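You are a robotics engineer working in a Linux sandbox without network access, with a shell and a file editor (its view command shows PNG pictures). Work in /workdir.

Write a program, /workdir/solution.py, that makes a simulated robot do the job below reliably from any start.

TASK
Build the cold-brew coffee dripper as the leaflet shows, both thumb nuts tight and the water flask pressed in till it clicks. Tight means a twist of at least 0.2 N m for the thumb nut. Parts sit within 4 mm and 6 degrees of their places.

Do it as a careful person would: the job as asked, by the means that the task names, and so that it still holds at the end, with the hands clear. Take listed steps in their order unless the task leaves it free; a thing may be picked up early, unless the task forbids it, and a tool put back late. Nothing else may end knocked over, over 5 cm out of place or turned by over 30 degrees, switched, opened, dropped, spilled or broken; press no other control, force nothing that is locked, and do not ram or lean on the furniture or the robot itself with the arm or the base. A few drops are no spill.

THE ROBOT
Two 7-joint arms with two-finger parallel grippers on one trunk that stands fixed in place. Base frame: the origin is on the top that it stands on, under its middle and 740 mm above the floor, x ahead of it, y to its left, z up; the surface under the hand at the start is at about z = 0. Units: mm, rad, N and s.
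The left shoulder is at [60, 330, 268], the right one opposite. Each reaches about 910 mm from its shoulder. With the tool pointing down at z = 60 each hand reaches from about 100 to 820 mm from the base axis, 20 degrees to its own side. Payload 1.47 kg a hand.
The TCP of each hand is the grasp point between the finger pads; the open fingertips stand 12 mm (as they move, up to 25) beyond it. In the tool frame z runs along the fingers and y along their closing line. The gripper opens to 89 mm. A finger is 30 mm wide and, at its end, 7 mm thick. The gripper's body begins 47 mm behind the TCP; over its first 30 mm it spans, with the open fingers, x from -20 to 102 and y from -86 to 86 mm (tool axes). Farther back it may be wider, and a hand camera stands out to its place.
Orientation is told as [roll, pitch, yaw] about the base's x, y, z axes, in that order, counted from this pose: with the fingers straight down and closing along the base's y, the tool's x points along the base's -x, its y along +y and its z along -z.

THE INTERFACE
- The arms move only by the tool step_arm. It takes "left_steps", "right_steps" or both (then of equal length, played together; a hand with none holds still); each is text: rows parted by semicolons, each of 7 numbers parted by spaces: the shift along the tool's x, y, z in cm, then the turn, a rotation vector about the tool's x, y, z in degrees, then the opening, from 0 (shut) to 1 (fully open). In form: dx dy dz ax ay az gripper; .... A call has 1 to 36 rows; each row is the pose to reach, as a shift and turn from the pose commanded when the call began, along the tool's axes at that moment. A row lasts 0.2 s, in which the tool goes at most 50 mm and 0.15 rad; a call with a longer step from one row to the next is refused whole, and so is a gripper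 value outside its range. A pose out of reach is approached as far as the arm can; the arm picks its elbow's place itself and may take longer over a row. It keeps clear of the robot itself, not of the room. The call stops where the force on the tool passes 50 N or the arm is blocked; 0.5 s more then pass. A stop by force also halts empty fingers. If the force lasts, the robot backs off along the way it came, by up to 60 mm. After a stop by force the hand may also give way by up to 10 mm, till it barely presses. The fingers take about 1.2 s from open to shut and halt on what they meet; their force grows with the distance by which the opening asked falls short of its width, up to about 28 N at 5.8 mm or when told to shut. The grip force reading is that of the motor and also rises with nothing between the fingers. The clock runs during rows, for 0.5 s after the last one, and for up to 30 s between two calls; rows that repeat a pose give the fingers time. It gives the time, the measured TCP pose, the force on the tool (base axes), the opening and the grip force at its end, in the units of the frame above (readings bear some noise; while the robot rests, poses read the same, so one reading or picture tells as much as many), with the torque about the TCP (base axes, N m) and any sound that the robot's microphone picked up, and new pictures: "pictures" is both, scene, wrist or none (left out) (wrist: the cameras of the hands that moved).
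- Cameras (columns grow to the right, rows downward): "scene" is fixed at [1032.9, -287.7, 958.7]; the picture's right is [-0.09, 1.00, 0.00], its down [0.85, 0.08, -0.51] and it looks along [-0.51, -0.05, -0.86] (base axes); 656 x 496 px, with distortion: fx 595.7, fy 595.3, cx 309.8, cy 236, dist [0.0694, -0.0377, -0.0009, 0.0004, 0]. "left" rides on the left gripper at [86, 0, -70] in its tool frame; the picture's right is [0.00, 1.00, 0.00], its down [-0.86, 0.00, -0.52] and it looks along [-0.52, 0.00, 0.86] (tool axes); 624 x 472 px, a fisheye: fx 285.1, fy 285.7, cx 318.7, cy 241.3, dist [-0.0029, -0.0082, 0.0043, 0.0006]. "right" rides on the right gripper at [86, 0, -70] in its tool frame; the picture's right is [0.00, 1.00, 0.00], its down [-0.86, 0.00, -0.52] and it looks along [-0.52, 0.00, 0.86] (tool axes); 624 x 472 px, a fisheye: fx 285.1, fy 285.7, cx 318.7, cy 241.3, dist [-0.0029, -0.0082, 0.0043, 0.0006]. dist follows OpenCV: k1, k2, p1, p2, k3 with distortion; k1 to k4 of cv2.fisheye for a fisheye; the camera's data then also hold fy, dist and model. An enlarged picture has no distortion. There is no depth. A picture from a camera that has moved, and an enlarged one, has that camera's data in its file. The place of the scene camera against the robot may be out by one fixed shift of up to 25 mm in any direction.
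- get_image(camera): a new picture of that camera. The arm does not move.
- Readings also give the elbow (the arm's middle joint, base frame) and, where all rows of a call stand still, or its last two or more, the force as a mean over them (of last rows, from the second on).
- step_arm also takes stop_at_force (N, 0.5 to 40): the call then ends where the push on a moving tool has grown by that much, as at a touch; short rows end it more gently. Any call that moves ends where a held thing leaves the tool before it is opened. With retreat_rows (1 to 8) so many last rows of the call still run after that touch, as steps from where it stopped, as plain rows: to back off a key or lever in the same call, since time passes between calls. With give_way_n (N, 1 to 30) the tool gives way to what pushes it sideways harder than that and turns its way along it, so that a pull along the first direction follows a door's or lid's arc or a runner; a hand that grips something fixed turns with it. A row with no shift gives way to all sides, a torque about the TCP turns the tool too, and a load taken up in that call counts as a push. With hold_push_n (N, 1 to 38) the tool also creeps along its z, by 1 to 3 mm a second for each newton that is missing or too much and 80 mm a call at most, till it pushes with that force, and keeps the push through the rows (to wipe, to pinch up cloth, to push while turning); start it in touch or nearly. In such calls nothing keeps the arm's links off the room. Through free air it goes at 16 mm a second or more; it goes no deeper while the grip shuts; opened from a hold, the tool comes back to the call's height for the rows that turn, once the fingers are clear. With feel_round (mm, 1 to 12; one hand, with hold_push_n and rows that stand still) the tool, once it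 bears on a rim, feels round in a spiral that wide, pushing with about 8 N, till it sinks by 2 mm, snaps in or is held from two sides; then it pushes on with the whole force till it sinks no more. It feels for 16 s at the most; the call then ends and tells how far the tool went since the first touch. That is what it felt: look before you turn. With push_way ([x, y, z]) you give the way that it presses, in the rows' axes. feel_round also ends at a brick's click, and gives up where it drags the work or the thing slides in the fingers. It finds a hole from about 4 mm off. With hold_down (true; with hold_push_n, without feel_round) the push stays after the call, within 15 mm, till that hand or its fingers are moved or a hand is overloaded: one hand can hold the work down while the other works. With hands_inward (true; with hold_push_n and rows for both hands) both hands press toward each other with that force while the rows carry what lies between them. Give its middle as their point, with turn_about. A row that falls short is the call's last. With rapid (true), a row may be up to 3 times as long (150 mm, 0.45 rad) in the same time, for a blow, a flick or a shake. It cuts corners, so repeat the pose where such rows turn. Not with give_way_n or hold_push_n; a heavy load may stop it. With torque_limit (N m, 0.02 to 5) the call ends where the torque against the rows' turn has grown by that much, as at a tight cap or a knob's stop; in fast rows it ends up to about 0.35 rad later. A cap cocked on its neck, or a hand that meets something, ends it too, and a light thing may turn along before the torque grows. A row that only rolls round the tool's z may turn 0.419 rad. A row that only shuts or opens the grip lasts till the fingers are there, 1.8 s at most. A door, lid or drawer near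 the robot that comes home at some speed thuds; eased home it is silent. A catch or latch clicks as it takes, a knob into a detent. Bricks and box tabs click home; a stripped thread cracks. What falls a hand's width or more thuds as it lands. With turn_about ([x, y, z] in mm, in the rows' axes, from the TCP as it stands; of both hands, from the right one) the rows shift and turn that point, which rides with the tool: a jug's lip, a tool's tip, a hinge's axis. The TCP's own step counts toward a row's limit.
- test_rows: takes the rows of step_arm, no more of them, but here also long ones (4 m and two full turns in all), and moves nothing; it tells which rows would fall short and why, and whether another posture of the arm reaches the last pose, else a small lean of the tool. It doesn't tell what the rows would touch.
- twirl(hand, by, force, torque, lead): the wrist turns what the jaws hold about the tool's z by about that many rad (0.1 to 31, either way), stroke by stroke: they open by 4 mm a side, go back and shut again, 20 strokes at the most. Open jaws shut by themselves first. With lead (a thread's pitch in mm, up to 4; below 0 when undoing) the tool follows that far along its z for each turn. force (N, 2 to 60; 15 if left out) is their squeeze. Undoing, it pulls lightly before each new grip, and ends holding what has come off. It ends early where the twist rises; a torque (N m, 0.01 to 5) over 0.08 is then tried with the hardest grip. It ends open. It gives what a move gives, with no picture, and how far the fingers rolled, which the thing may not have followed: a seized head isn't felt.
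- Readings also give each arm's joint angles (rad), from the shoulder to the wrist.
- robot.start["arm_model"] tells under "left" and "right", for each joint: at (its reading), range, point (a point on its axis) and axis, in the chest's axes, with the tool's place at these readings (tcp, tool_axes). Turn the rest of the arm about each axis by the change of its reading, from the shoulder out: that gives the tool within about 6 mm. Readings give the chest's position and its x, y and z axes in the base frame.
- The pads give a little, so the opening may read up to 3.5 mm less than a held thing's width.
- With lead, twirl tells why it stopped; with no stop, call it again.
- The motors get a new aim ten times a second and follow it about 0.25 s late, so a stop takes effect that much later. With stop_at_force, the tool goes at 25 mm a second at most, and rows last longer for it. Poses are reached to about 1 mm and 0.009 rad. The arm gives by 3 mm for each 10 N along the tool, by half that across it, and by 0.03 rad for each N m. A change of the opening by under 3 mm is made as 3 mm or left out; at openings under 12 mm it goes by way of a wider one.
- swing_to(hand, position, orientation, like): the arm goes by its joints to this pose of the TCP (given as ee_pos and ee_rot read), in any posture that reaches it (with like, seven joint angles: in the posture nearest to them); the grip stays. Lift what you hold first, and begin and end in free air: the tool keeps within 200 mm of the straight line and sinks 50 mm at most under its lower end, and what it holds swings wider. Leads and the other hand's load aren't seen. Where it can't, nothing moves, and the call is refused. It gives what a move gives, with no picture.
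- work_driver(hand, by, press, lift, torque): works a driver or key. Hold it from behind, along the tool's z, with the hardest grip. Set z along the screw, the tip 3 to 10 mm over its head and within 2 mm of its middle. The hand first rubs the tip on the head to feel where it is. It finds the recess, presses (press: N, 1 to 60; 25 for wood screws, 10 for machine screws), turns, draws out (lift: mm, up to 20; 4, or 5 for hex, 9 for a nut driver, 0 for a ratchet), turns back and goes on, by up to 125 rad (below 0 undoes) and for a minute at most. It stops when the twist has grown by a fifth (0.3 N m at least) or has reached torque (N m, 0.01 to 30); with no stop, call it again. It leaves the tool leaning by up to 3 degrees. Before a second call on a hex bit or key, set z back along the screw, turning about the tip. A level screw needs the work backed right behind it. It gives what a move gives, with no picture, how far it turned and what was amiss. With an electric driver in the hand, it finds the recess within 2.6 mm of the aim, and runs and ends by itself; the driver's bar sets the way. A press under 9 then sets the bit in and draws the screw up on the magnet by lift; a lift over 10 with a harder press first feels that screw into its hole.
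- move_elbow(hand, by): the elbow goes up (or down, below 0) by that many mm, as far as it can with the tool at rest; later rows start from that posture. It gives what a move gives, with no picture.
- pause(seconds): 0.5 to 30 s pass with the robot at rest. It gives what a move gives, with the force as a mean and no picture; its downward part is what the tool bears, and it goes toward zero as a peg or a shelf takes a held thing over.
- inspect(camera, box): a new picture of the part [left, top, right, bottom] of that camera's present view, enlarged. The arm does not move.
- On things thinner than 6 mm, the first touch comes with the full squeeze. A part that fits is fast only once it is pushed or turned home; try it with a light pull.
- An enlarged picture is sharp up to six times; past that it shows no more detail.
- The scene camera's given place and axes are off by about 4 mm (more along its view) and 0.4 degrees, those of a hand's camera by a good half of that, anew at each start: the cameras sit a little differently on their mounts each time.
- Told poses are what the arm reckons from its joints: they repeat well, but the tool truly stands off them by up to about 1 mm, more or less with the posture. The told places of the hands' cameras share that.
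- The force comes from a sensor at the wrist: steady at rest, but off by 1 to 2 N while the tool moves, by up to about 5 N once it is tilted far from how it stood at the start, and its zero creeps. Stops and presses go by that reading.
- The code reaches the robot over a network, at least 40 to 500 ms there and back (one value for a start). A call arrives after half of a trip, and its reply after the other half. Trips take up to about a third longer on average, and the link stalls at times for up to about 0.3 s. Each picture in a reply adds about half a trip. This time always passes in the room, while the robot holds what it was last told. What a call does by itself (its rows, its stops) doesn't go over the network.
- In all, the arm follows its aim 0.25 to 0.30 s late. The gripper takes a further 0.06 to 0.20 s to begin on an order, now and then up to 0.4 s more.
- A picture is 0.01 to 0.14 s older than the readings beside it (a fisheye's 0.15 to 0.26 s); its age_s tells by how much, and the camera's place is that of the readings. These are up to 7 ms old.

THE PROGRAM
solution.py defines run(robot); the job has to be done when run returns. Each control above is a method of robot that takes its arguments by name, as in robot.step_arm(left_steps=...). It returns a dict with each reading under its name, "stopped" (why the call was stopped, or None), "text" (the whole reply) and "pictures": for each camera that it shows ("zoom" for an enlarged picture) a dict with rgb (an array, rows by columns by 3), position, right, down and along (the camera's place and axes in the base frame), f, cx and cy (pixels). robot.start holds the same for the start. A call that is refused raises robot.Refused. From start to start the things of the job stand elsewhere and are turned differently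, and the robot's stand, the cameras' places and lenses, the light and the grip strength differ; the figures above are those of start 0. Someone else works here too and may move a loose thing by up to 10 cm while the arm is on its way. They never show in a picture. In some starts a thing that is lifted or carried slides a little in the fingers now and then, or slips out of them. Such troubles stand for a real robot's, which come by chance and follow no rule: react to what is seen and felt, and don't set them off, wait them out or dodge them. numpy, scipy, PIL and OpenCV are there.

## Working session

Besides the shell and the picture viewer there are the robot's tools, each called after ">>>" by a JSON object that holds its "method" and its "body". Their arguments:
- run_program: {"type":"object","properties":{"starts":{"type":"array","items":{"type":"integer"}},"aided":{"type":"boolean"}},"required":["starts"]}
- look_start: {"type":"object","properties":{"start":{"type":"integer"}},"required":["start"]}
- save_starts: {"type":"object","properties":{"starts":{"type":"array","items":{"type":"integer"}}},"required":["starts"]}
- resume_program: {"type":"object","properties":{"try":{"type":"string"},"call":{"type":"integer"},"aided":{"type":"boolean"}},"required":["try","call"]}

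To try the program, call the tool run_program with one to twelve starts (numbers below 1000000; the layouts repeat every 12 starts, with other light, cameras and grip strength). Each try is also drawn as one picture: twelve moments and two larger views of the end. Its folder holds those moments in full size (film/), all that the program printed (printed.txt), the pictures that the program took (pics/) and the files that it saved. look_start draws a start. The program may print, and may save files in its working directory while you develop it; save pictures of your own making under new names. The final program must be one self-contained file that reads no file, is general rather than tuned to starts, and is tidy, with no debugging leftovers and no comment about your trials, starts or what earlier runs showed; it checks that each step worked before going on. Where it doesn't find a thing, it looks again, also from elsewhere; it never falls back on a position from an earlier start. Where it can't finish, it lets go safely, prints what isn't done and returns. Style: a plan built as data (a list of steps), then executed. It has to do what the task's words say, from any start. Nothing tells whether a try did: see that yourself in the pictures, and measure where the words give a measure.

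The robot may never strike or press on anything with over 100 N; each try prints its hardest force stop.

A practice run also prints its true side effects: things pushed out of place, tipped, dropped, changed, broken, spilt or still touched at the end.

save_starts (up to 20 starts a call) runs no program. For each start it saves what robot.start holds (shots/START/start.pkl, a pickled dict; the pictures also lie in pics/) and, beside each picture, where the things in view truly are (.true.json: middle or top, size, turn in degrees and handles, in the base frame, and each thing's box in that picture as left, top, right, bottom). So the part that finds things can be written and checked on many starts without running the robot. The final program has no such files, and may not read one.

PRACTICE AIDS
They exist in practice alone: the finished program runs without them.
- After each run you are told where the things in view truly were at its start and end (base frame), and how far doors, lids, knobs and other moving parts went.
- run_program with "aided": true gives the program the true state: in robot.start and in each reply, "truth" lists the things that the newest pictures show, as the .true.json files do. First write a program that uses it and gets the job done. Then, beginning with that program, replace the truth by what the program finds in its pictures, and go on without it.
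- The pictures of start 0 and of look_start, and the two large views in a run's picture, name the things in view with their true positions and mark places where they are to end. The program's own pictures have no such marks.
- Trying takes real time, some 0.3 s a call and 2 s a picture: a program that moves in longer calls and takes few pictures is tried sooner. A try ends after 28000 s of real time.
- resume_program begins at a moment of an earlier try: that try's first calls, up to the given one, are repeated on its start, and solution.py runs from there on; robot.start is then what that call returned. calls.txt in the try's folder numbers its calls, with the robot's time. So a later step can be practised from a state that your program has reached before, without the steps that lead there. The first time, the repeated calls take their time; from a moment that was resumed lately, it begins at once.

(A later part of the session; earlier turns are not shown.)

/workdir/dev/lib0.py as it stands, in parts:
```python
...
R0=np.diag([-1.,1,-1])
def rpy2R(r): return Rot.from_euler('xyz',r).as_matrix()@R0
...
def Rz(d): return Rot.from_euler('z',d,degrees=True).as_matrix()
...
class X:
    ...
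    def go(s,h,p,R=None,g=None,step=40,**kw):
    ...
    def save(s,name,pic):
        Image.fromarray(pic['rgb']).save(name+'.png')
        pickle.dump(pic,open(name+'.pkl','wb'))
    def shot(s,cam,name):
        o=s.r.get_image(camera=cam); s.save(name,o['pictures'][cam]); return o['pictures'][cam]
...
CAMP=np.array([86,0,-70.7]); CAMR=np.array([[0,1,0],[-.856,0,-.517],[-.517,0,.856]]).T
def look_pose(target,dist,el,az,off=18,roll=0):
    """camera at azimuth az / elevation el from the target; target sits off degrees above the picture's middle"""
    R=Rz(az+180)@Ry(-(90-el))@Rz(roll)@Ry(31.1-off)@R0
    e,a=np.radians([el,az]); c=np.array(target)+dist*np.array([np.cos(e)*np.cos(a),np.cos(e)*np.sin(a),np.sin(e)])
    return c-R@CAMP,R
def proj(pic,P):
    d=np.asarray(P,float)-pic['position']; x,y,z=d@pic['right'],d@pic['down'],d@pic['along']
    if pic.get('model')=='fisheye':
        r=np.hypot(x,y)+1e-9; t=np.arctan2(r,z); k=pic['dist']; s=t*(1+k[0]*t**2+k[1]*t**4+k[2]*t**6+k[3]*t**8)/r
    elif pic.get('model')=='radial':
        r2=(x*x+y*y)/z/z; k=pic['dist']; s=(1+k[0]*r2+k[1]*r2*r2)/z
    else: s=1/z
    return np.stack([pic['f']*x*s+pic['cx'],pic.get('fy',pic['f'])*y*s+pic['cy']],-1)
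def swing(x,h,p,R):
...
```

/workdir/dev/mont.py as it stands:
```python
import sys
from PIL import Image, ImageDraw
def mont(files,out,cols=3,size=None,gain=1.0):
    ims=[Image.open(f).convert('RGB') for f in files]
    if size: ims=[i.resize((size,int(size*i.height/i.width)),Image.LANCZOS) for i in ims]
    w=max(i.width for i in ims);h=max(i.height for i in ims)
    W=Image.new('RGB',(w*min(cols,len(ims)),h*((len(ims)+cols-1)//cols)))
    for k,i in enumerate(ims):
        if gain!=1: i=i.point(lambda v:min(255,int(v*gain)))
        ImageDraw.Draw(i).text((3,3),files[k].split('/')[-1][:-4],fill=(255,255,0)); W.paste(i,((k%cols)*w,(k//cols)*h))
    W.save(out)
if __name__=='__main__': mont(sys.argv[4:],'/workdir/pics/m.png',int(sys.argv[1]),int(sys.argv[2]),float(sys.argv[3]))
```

View /workdir/pics/m1.png

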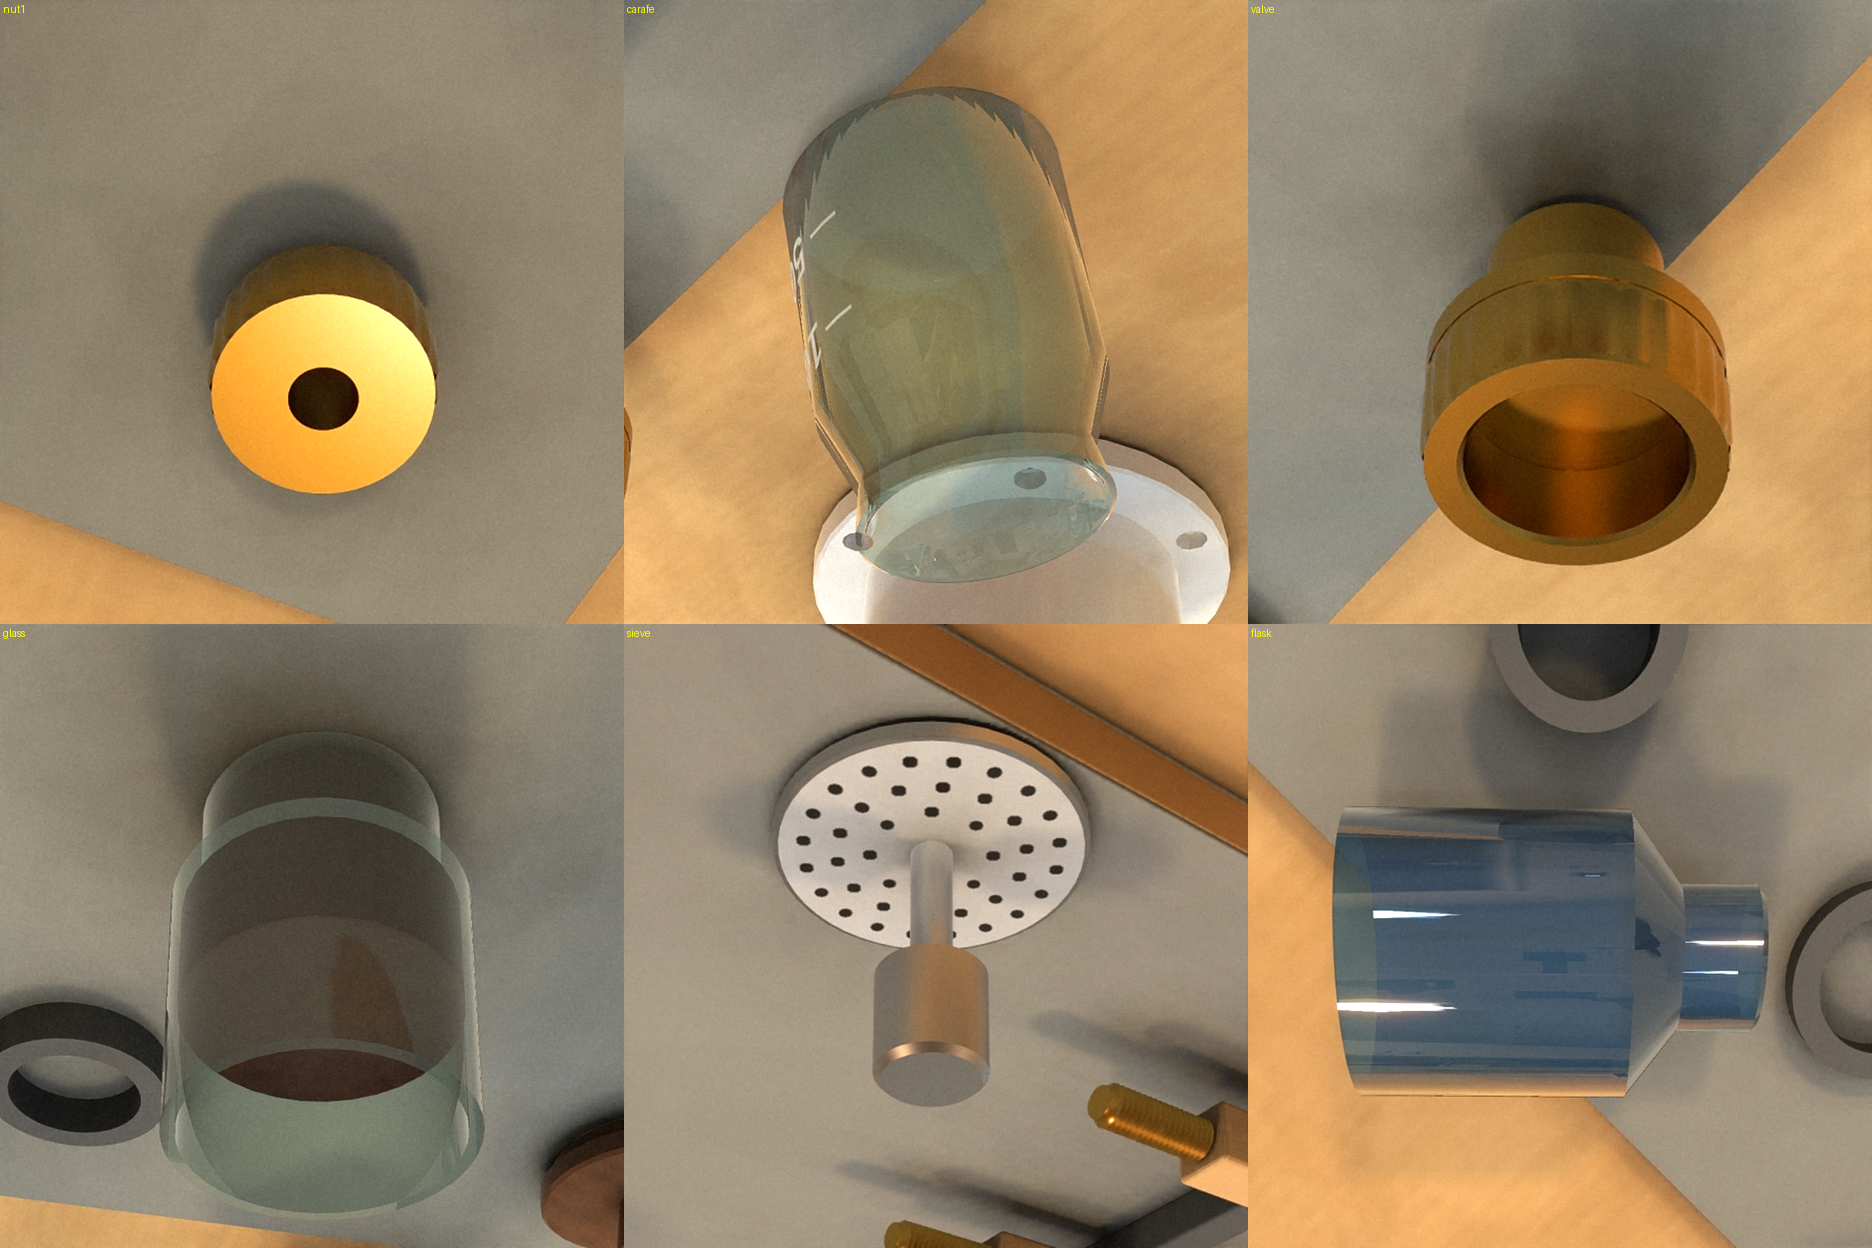

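View /workdir/pics/m.png

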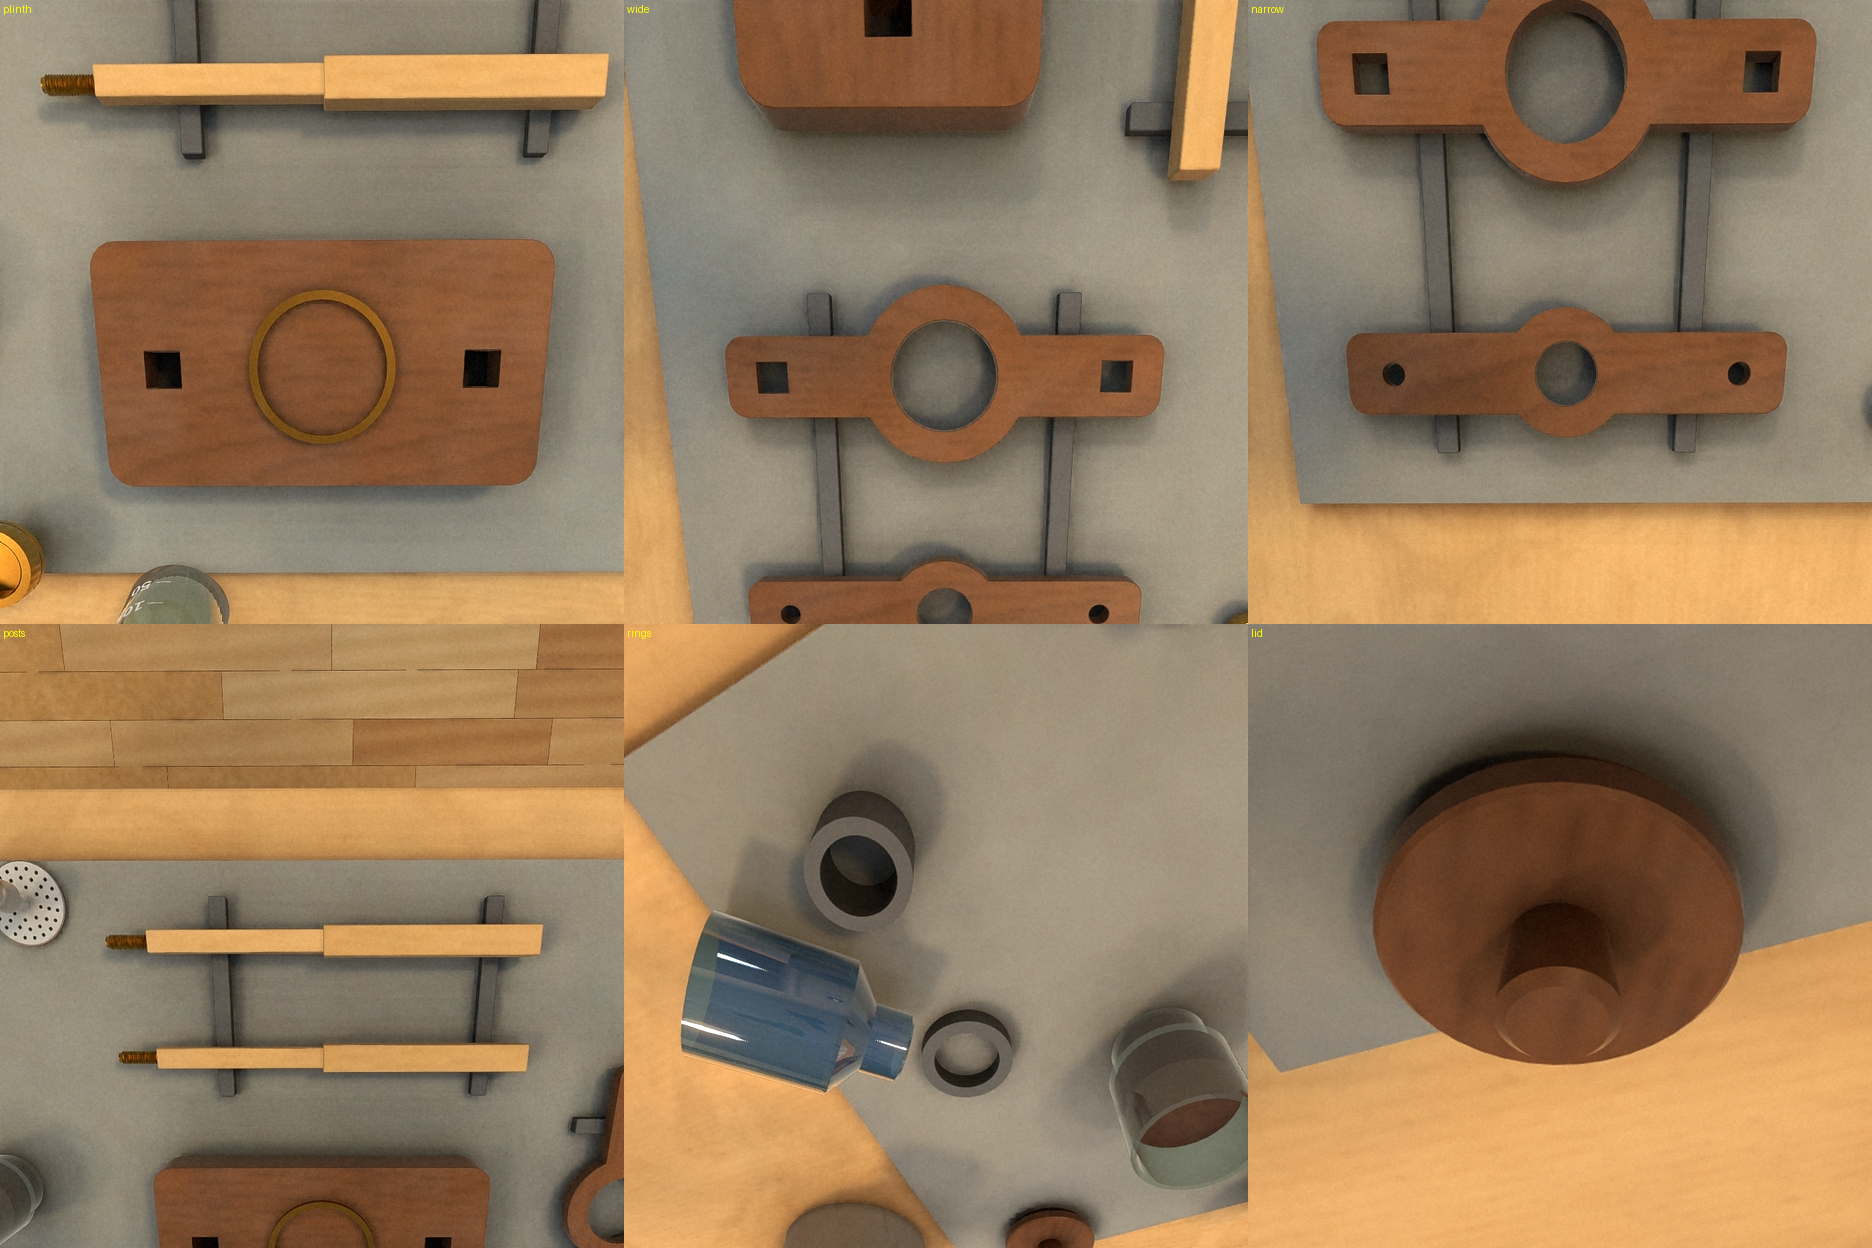

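```bash
cd /workdir; cat dev/lib0.py > solution.py; cat >> solution.py <<'E'
def zoomat(x,h,name,t,size):
    pic=dict(x.last_pic[h]); R=rpy2R(x.last[h+'_ee_rot']); 
    pic['position']=np.array(x.last[h+'_ee_pos'])+R@CAMP; pic['right'],pic['down'],pic['along']=(R@CAMR).T
    c=proj(pic,t); r=size/2/np.linalg.norm(pic['position']-t)*285
    o=x.r.inspect(camera=h,box=[int(v) for v in [max(0,c[0]-r),max(0,c[1]-r),min(623,c[0]+r),min(471,c[1]+r)]]); p=o['pictures']['zoom']
    p['read']={k:v for k,v in x.last.items() if k not in('pictures',)}
    x.save(name,p)
def view(x,h,name,t,size,el,az,dist=230,roll=0,off=18):
    p,R=look_pose(t,dist,el,az,roll=roll,off=off)
    if not swing(x,h,p,R): return
    x.last=x.r.pause(seconds=.5)
    zoomat(x,h,name,np.array(t),size)
def run(robot):
    x=X(robot); x.last_pic=robot.start['pictures']
    swing(x,'left',[400,200,330],Rz(0)@R0)
    for k,(el,az) in enumerate([(80,-45),(80,45),(80,135),(80,200),(50,-45),(50,45),(55,135),(55,0)]):
        view(x,'right',f'cal{k}',[354,-269,45],250,el,az if az!=200 else 100,290)
    swing(x,'right',[480,-330,260],Rz(90)@R0)
    view(x,'left','gside',[480,-330,380],330,0,90,450,off=8)
    x.go('right',[480,-330,260],Rz(0)@R0)
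    x.last=x.r.pause(seconds=.5)
    zoomat(x,'left','gside2',np.array([480,-330,380]),330)
    x.go('right',[480,-330,260],Rz(90)@R0)
    for g in (1,.65,.3,0):
        x.go('right',[480,-330,260],g=g)
        x.last=x.r.pause(seconds=.5)
        zoomat(x,'left',f'g{g}',np.array([480,-330,300]),190)
        x.shot('right',f'own{g}')
    swing(x,'right',[480,-450,300],Rz(90)@R0)
    view(x,'left','mast',[0,0,280],600,10,0,650,off=8)
    view(x,'left','rbase',[60,-330,250],600,10,35,650,off=8)
E
```

```text
(no output)
```

>>> {"method": "run_program", "body": {"starts": [0]}}

```text
start 0: the program ran to its end; ended at 75 s after 53 calls; force stops 0; side effects: none; picture: runs/006_start0/film.png
truly, at the start (base frame, mm): stepped post middle [438.0, -184.0, 27.0], turned 51.0 degrees; stepped post middle [484.0, -138.0, 27.0], turned 51.0 degrees; small carafe middle [196.0, -309.0, 44.0], turned 161.0 degrees; wide shelf middle [509.0, -396.0, 24.0], turned -135.0 degrees; grounds glass middle [225.0, -95.0, 46.0], turned 175.0 degrees; drip sieve middle [378.0, 0.0, 31.0], turned -56.0 degrees; narrow shelf middle [587.0, -474.0, 24.0], turned -135.0 degrees; drip valve middle [170.0, -218.0, 34.0], turned -98.0 degrees; flask lid middle [77.0, -112.0, 26.0], turned 15.0 degrees; thumb nut middle [709.0, -375.0, 19.0], turned -100.0 degrees; thumb nut middle [697.0, -249.0, 8.0], turned 62.0 degrees; water flask middle [200.0, 70.0, 40.0], turned -165.0 degrees; dripper leaflet middle [377.0, -683.0, 133.0], turned 137.0 degrees; dripper plinth middle [354.0, -269.0, 30.0], turned 135.0 degrees; dripper parts board middle [396.0, -226.0, 20.0], turned 135.0 degrees
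truly, at the end (base frame, mm): stepped post middle [438.0, -184.0, 27.0], turned 51.0 degrees; stepped post middle [484.0, -138.0, 27.0], turned 51.0 degrees; small carafe middle [196.0, -309.0, 44.0], turned 161.0 degrees; wide shelf middle [509.0, -396.0, 24.0], turned -135.0 degrees; grounds glass middle [225.0, -95.0, 46.0], turned 175.0 degrees; drip sieve middle [378.0, 0.0, 31.0], turned -56.0 degrees; narrow shelf middle [587.0, -474.0, 24.0], turned -135.0 degrees; drip valve middle [170.0, -218.0, 34.0], turned -98.0 degrees; flask lid middle [77.0, -112.0, 26.0], turned 15.0 degrees; thumb nut middle [709.0, -375.0, 19.0], turned -100.0 degrees; thumb nut middle [697.0, -249.0, 8.0], turned 62.0 degrees; water flask middle [200.0, 70.0, 40.0], turned -165.0 degrees; dripper leaflet middle [377.0, -683.0, 133.0], turned 137.0 degrees; dripper plinth middle [354.0, -269.0, 30.0], turned 135.0 degrees; dripper parts board middle [396.0, -226.0, 20.0], turned 135.0 degrees
swing left [400 200 330] [ 0.59 -0.4  -0.18  2.13 -0.07  1.4  -2.71] [ 0.58 -0.39 -0.18  2.13 -0.07  1.41 -2.71] None [ 0.4 -0.7  0.6] 2.5
swing right [ 332. -247.  255.] [ 0.35 -0.7  -0.01  2.57 -0.06  1.25  1.14] [ 0.32 -0.7   0.01  2.57 -0.04  1.25  1.13] None [-0.4  0.1  0.1] 5.0
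swing right [ 332. -291.  255.] [ 0.15 -0.76 -0.03  2.6   0.02  1.25 -0.66] [ 0.15 -0.76 -0.03  2.6   0.02  1.25 -0.66] None [ 0.   0.1 -0.2] 9.3
swing right [ 376. -291.  255.] [ 0.12 -0.51 -0.02  2.43  0.03  1.25 -2.27] [ 0.14 -0.51 -0.04  2.43  0.02  1.25 -2.26] None [ 0.3 -0.1  0.7] 13.6
swing right [ 360. -300.  255.] [ 0.06 -0.6   0.    2.5   0.06  1.25 -1.71] [ 0.02 -0.6   0.03  2.5   0.08  1.25 -1.72] None [-0.3 -0.1 -0.4] 16.6
swing right [ 409. -324.  243.] [-0.33 -0.11  0.15  2.11  0.28  1.54  0.54] [-0.32 -0.11  0.15  2.11  0.28  1.54  0.55] None [ 0.  -0.1  0.4] 21.5
swing right [ 409. -214.  243.] [ 1.37  0.02 -0.95  1.97 -0.15  1.6  -0.34] [ 0.76  0.02 -0.34  1.96 -0.16  1.61 -0.33] None [-0.2  0.4 -0.1] 25.9
swing right [ 311. -226.  249.] [ 0.85 -0.22 -0.05  2.28  2.7  -1.13  1.79] [ 0.8  -0.22 -0.    2.28  2.72 -1.12  1.77] None [-0.5  0.1 -0.3] 31.6
swing right [ 414. -269.  249.] [ 0.42 -0.07 -0.27  2.02  0.04  1.56  0.14] [ 0.32 -0.07 -0.18  2.03  0.04  1.56  0.14] None [-0.5  0.1  0.1] 37.2
swing right [ 480 -330  260] [ 0.09 -0.19 -0.09  2.15 -0.02  1.18  1.59] [ 0.16 -0.18 -0.15  2.14 -0.03  1.18  1.6 ] None [ 0.3 -0.6 -0.2] 41.2
swing left [480.  21. 431.] [ 0.21 -0.16  0.04  2.02  1.24  1.24  1.38] [ 0.25 -0.16 -0.    2.02  1.23  1.23  1.39] None [ 0.4 -0.8  0.2] 47.5
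right go [ 480. -330.  260.] err [ 0.1 -0.3 -0.3] None [0.2, 0.1, 0.1] 88.8
right go [ 480. -330.  260.] err [ 0.2 -0.7 -0.5] None [0.2, 0.2, -0.1] 88.8
right go [ 480. -330.  260.] err [ 0.2 -0.6 -0.5] None [0.3, 0.1, -0.1] 88.8
right go [ 480. -330.  260.] err [ 0.2 -0.6 -0.5] None [0.2, 0.1, -0.2] 58.0
right go [ 480. -330.  260.] err [ 0.2 -0.6 -0.5] None [0.3, 0.1, -0.1] 26.8
right go [ 480. -330.  260.] err [ 0.3 -0.3  0.3] None [0.2, 0.1, -0.2] 0.0
swing right [ 480 -450  300] [-0.18 -0.14 -0.09  1.99 -0.01  1.3   1.3 ] [-0.19 -0.14 -0.08  1.99 -0.01  1.29  1.3 ] None [-0.3 -0.1 -0.3] 71.2
no ik [5.33933558e+02 1.30047058e-14 4.26305716e+02]
swing left [497. -24. 396.] [0.29 0.88 0.07 0.53 0.92 2.18 1.34] [0.28 0.85 0.1  0.58 0.89 2.16 1.33] None [-0.3 -0.3 -0. ] 73.7
```

```bash
cd /workdir; cat > dev/grid.py <<'E'
from lib0 import *
from PIL import ImageDraw
def rect(pic,o,u,v,ur,vr,s,step=10,gain=1.5,grid=True):
    U,V=np.meshgrid(np.arange(ur[0],ur[1],1/s),np.arange(vr[0],vr[1],1/s))
    px=proj(pic,np.array(o)+U[...,None]*np.array(u)+V[...,None]*np.array(v)).astype('f4')
    im=cv2.remap(pic['rgb'],px[...,0],px[...,1],cv2.INTER_CUBIC)
    im=Image.fromarray((255*np.clip(im/255.*gain,0,1)**.7).astype('u1')); d=ImageDraw.Draw(im,'RGBA')
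    if grid:
      for a in range(int(np.ceil(ur[0]/step))*step,int(ur[1]),step):
        d.line([((a-ur[0])*s,0),((a-ur[0])*s,im.height)],fill=(0,255,255,70)); d.text(((a-ur[0])*s+1,0),str(a),fill=(255,0,0))
      for a in range(int(np.ceil(vr[0]/step))*step,int(vr[1]),step):
        d.line([(0,(a-vr[0])*s),(im.width,(a-vr[0])*s)],fill=(0,255,255,70)); d.text((0,(a-vr[0])*s),str(a),fill=(255,0,0))
    return im
def L(f): return pickle.load(open(f,'rb'))
E
cd dev; python3 - <<'E'
from grid import *
from mont import mont
r='../runs/006_start0/'
fs=[]
for n in ('gside','gside2'):
    rect(L(r+n+'.pkl'),[480,-330,260],[-1,0,0],[0,0,-1],(-130,130),(-290,40),2.2,20).save(f'../pics/{n}.png'); fs.append(f'../pics/{n}.png')
rect(L(r+'rbase.pkl'),[60,-330,0],[-.57,.82,0],[0,0,-1],(-200,330),(-600,60),1.1,50).save(f'../pics/rb.png'); fs.append('../pics/rb.png')
mont(fs,'../pics/m1.png',3)
fs=[]
for n in ('g1','g0.65','g0.3','g0'):
    rect(L(r+n+'.pkl'),[480,-330,260],[-1,0,0],[0,0,-1],(-95,95),(-100,35),3.5,10).save(f'../pics/{n}.png'); fs.append(f'../pics/{n}.png')
mont(fs,'../pics/m.png',2)
E
```

```text
(no output)
```

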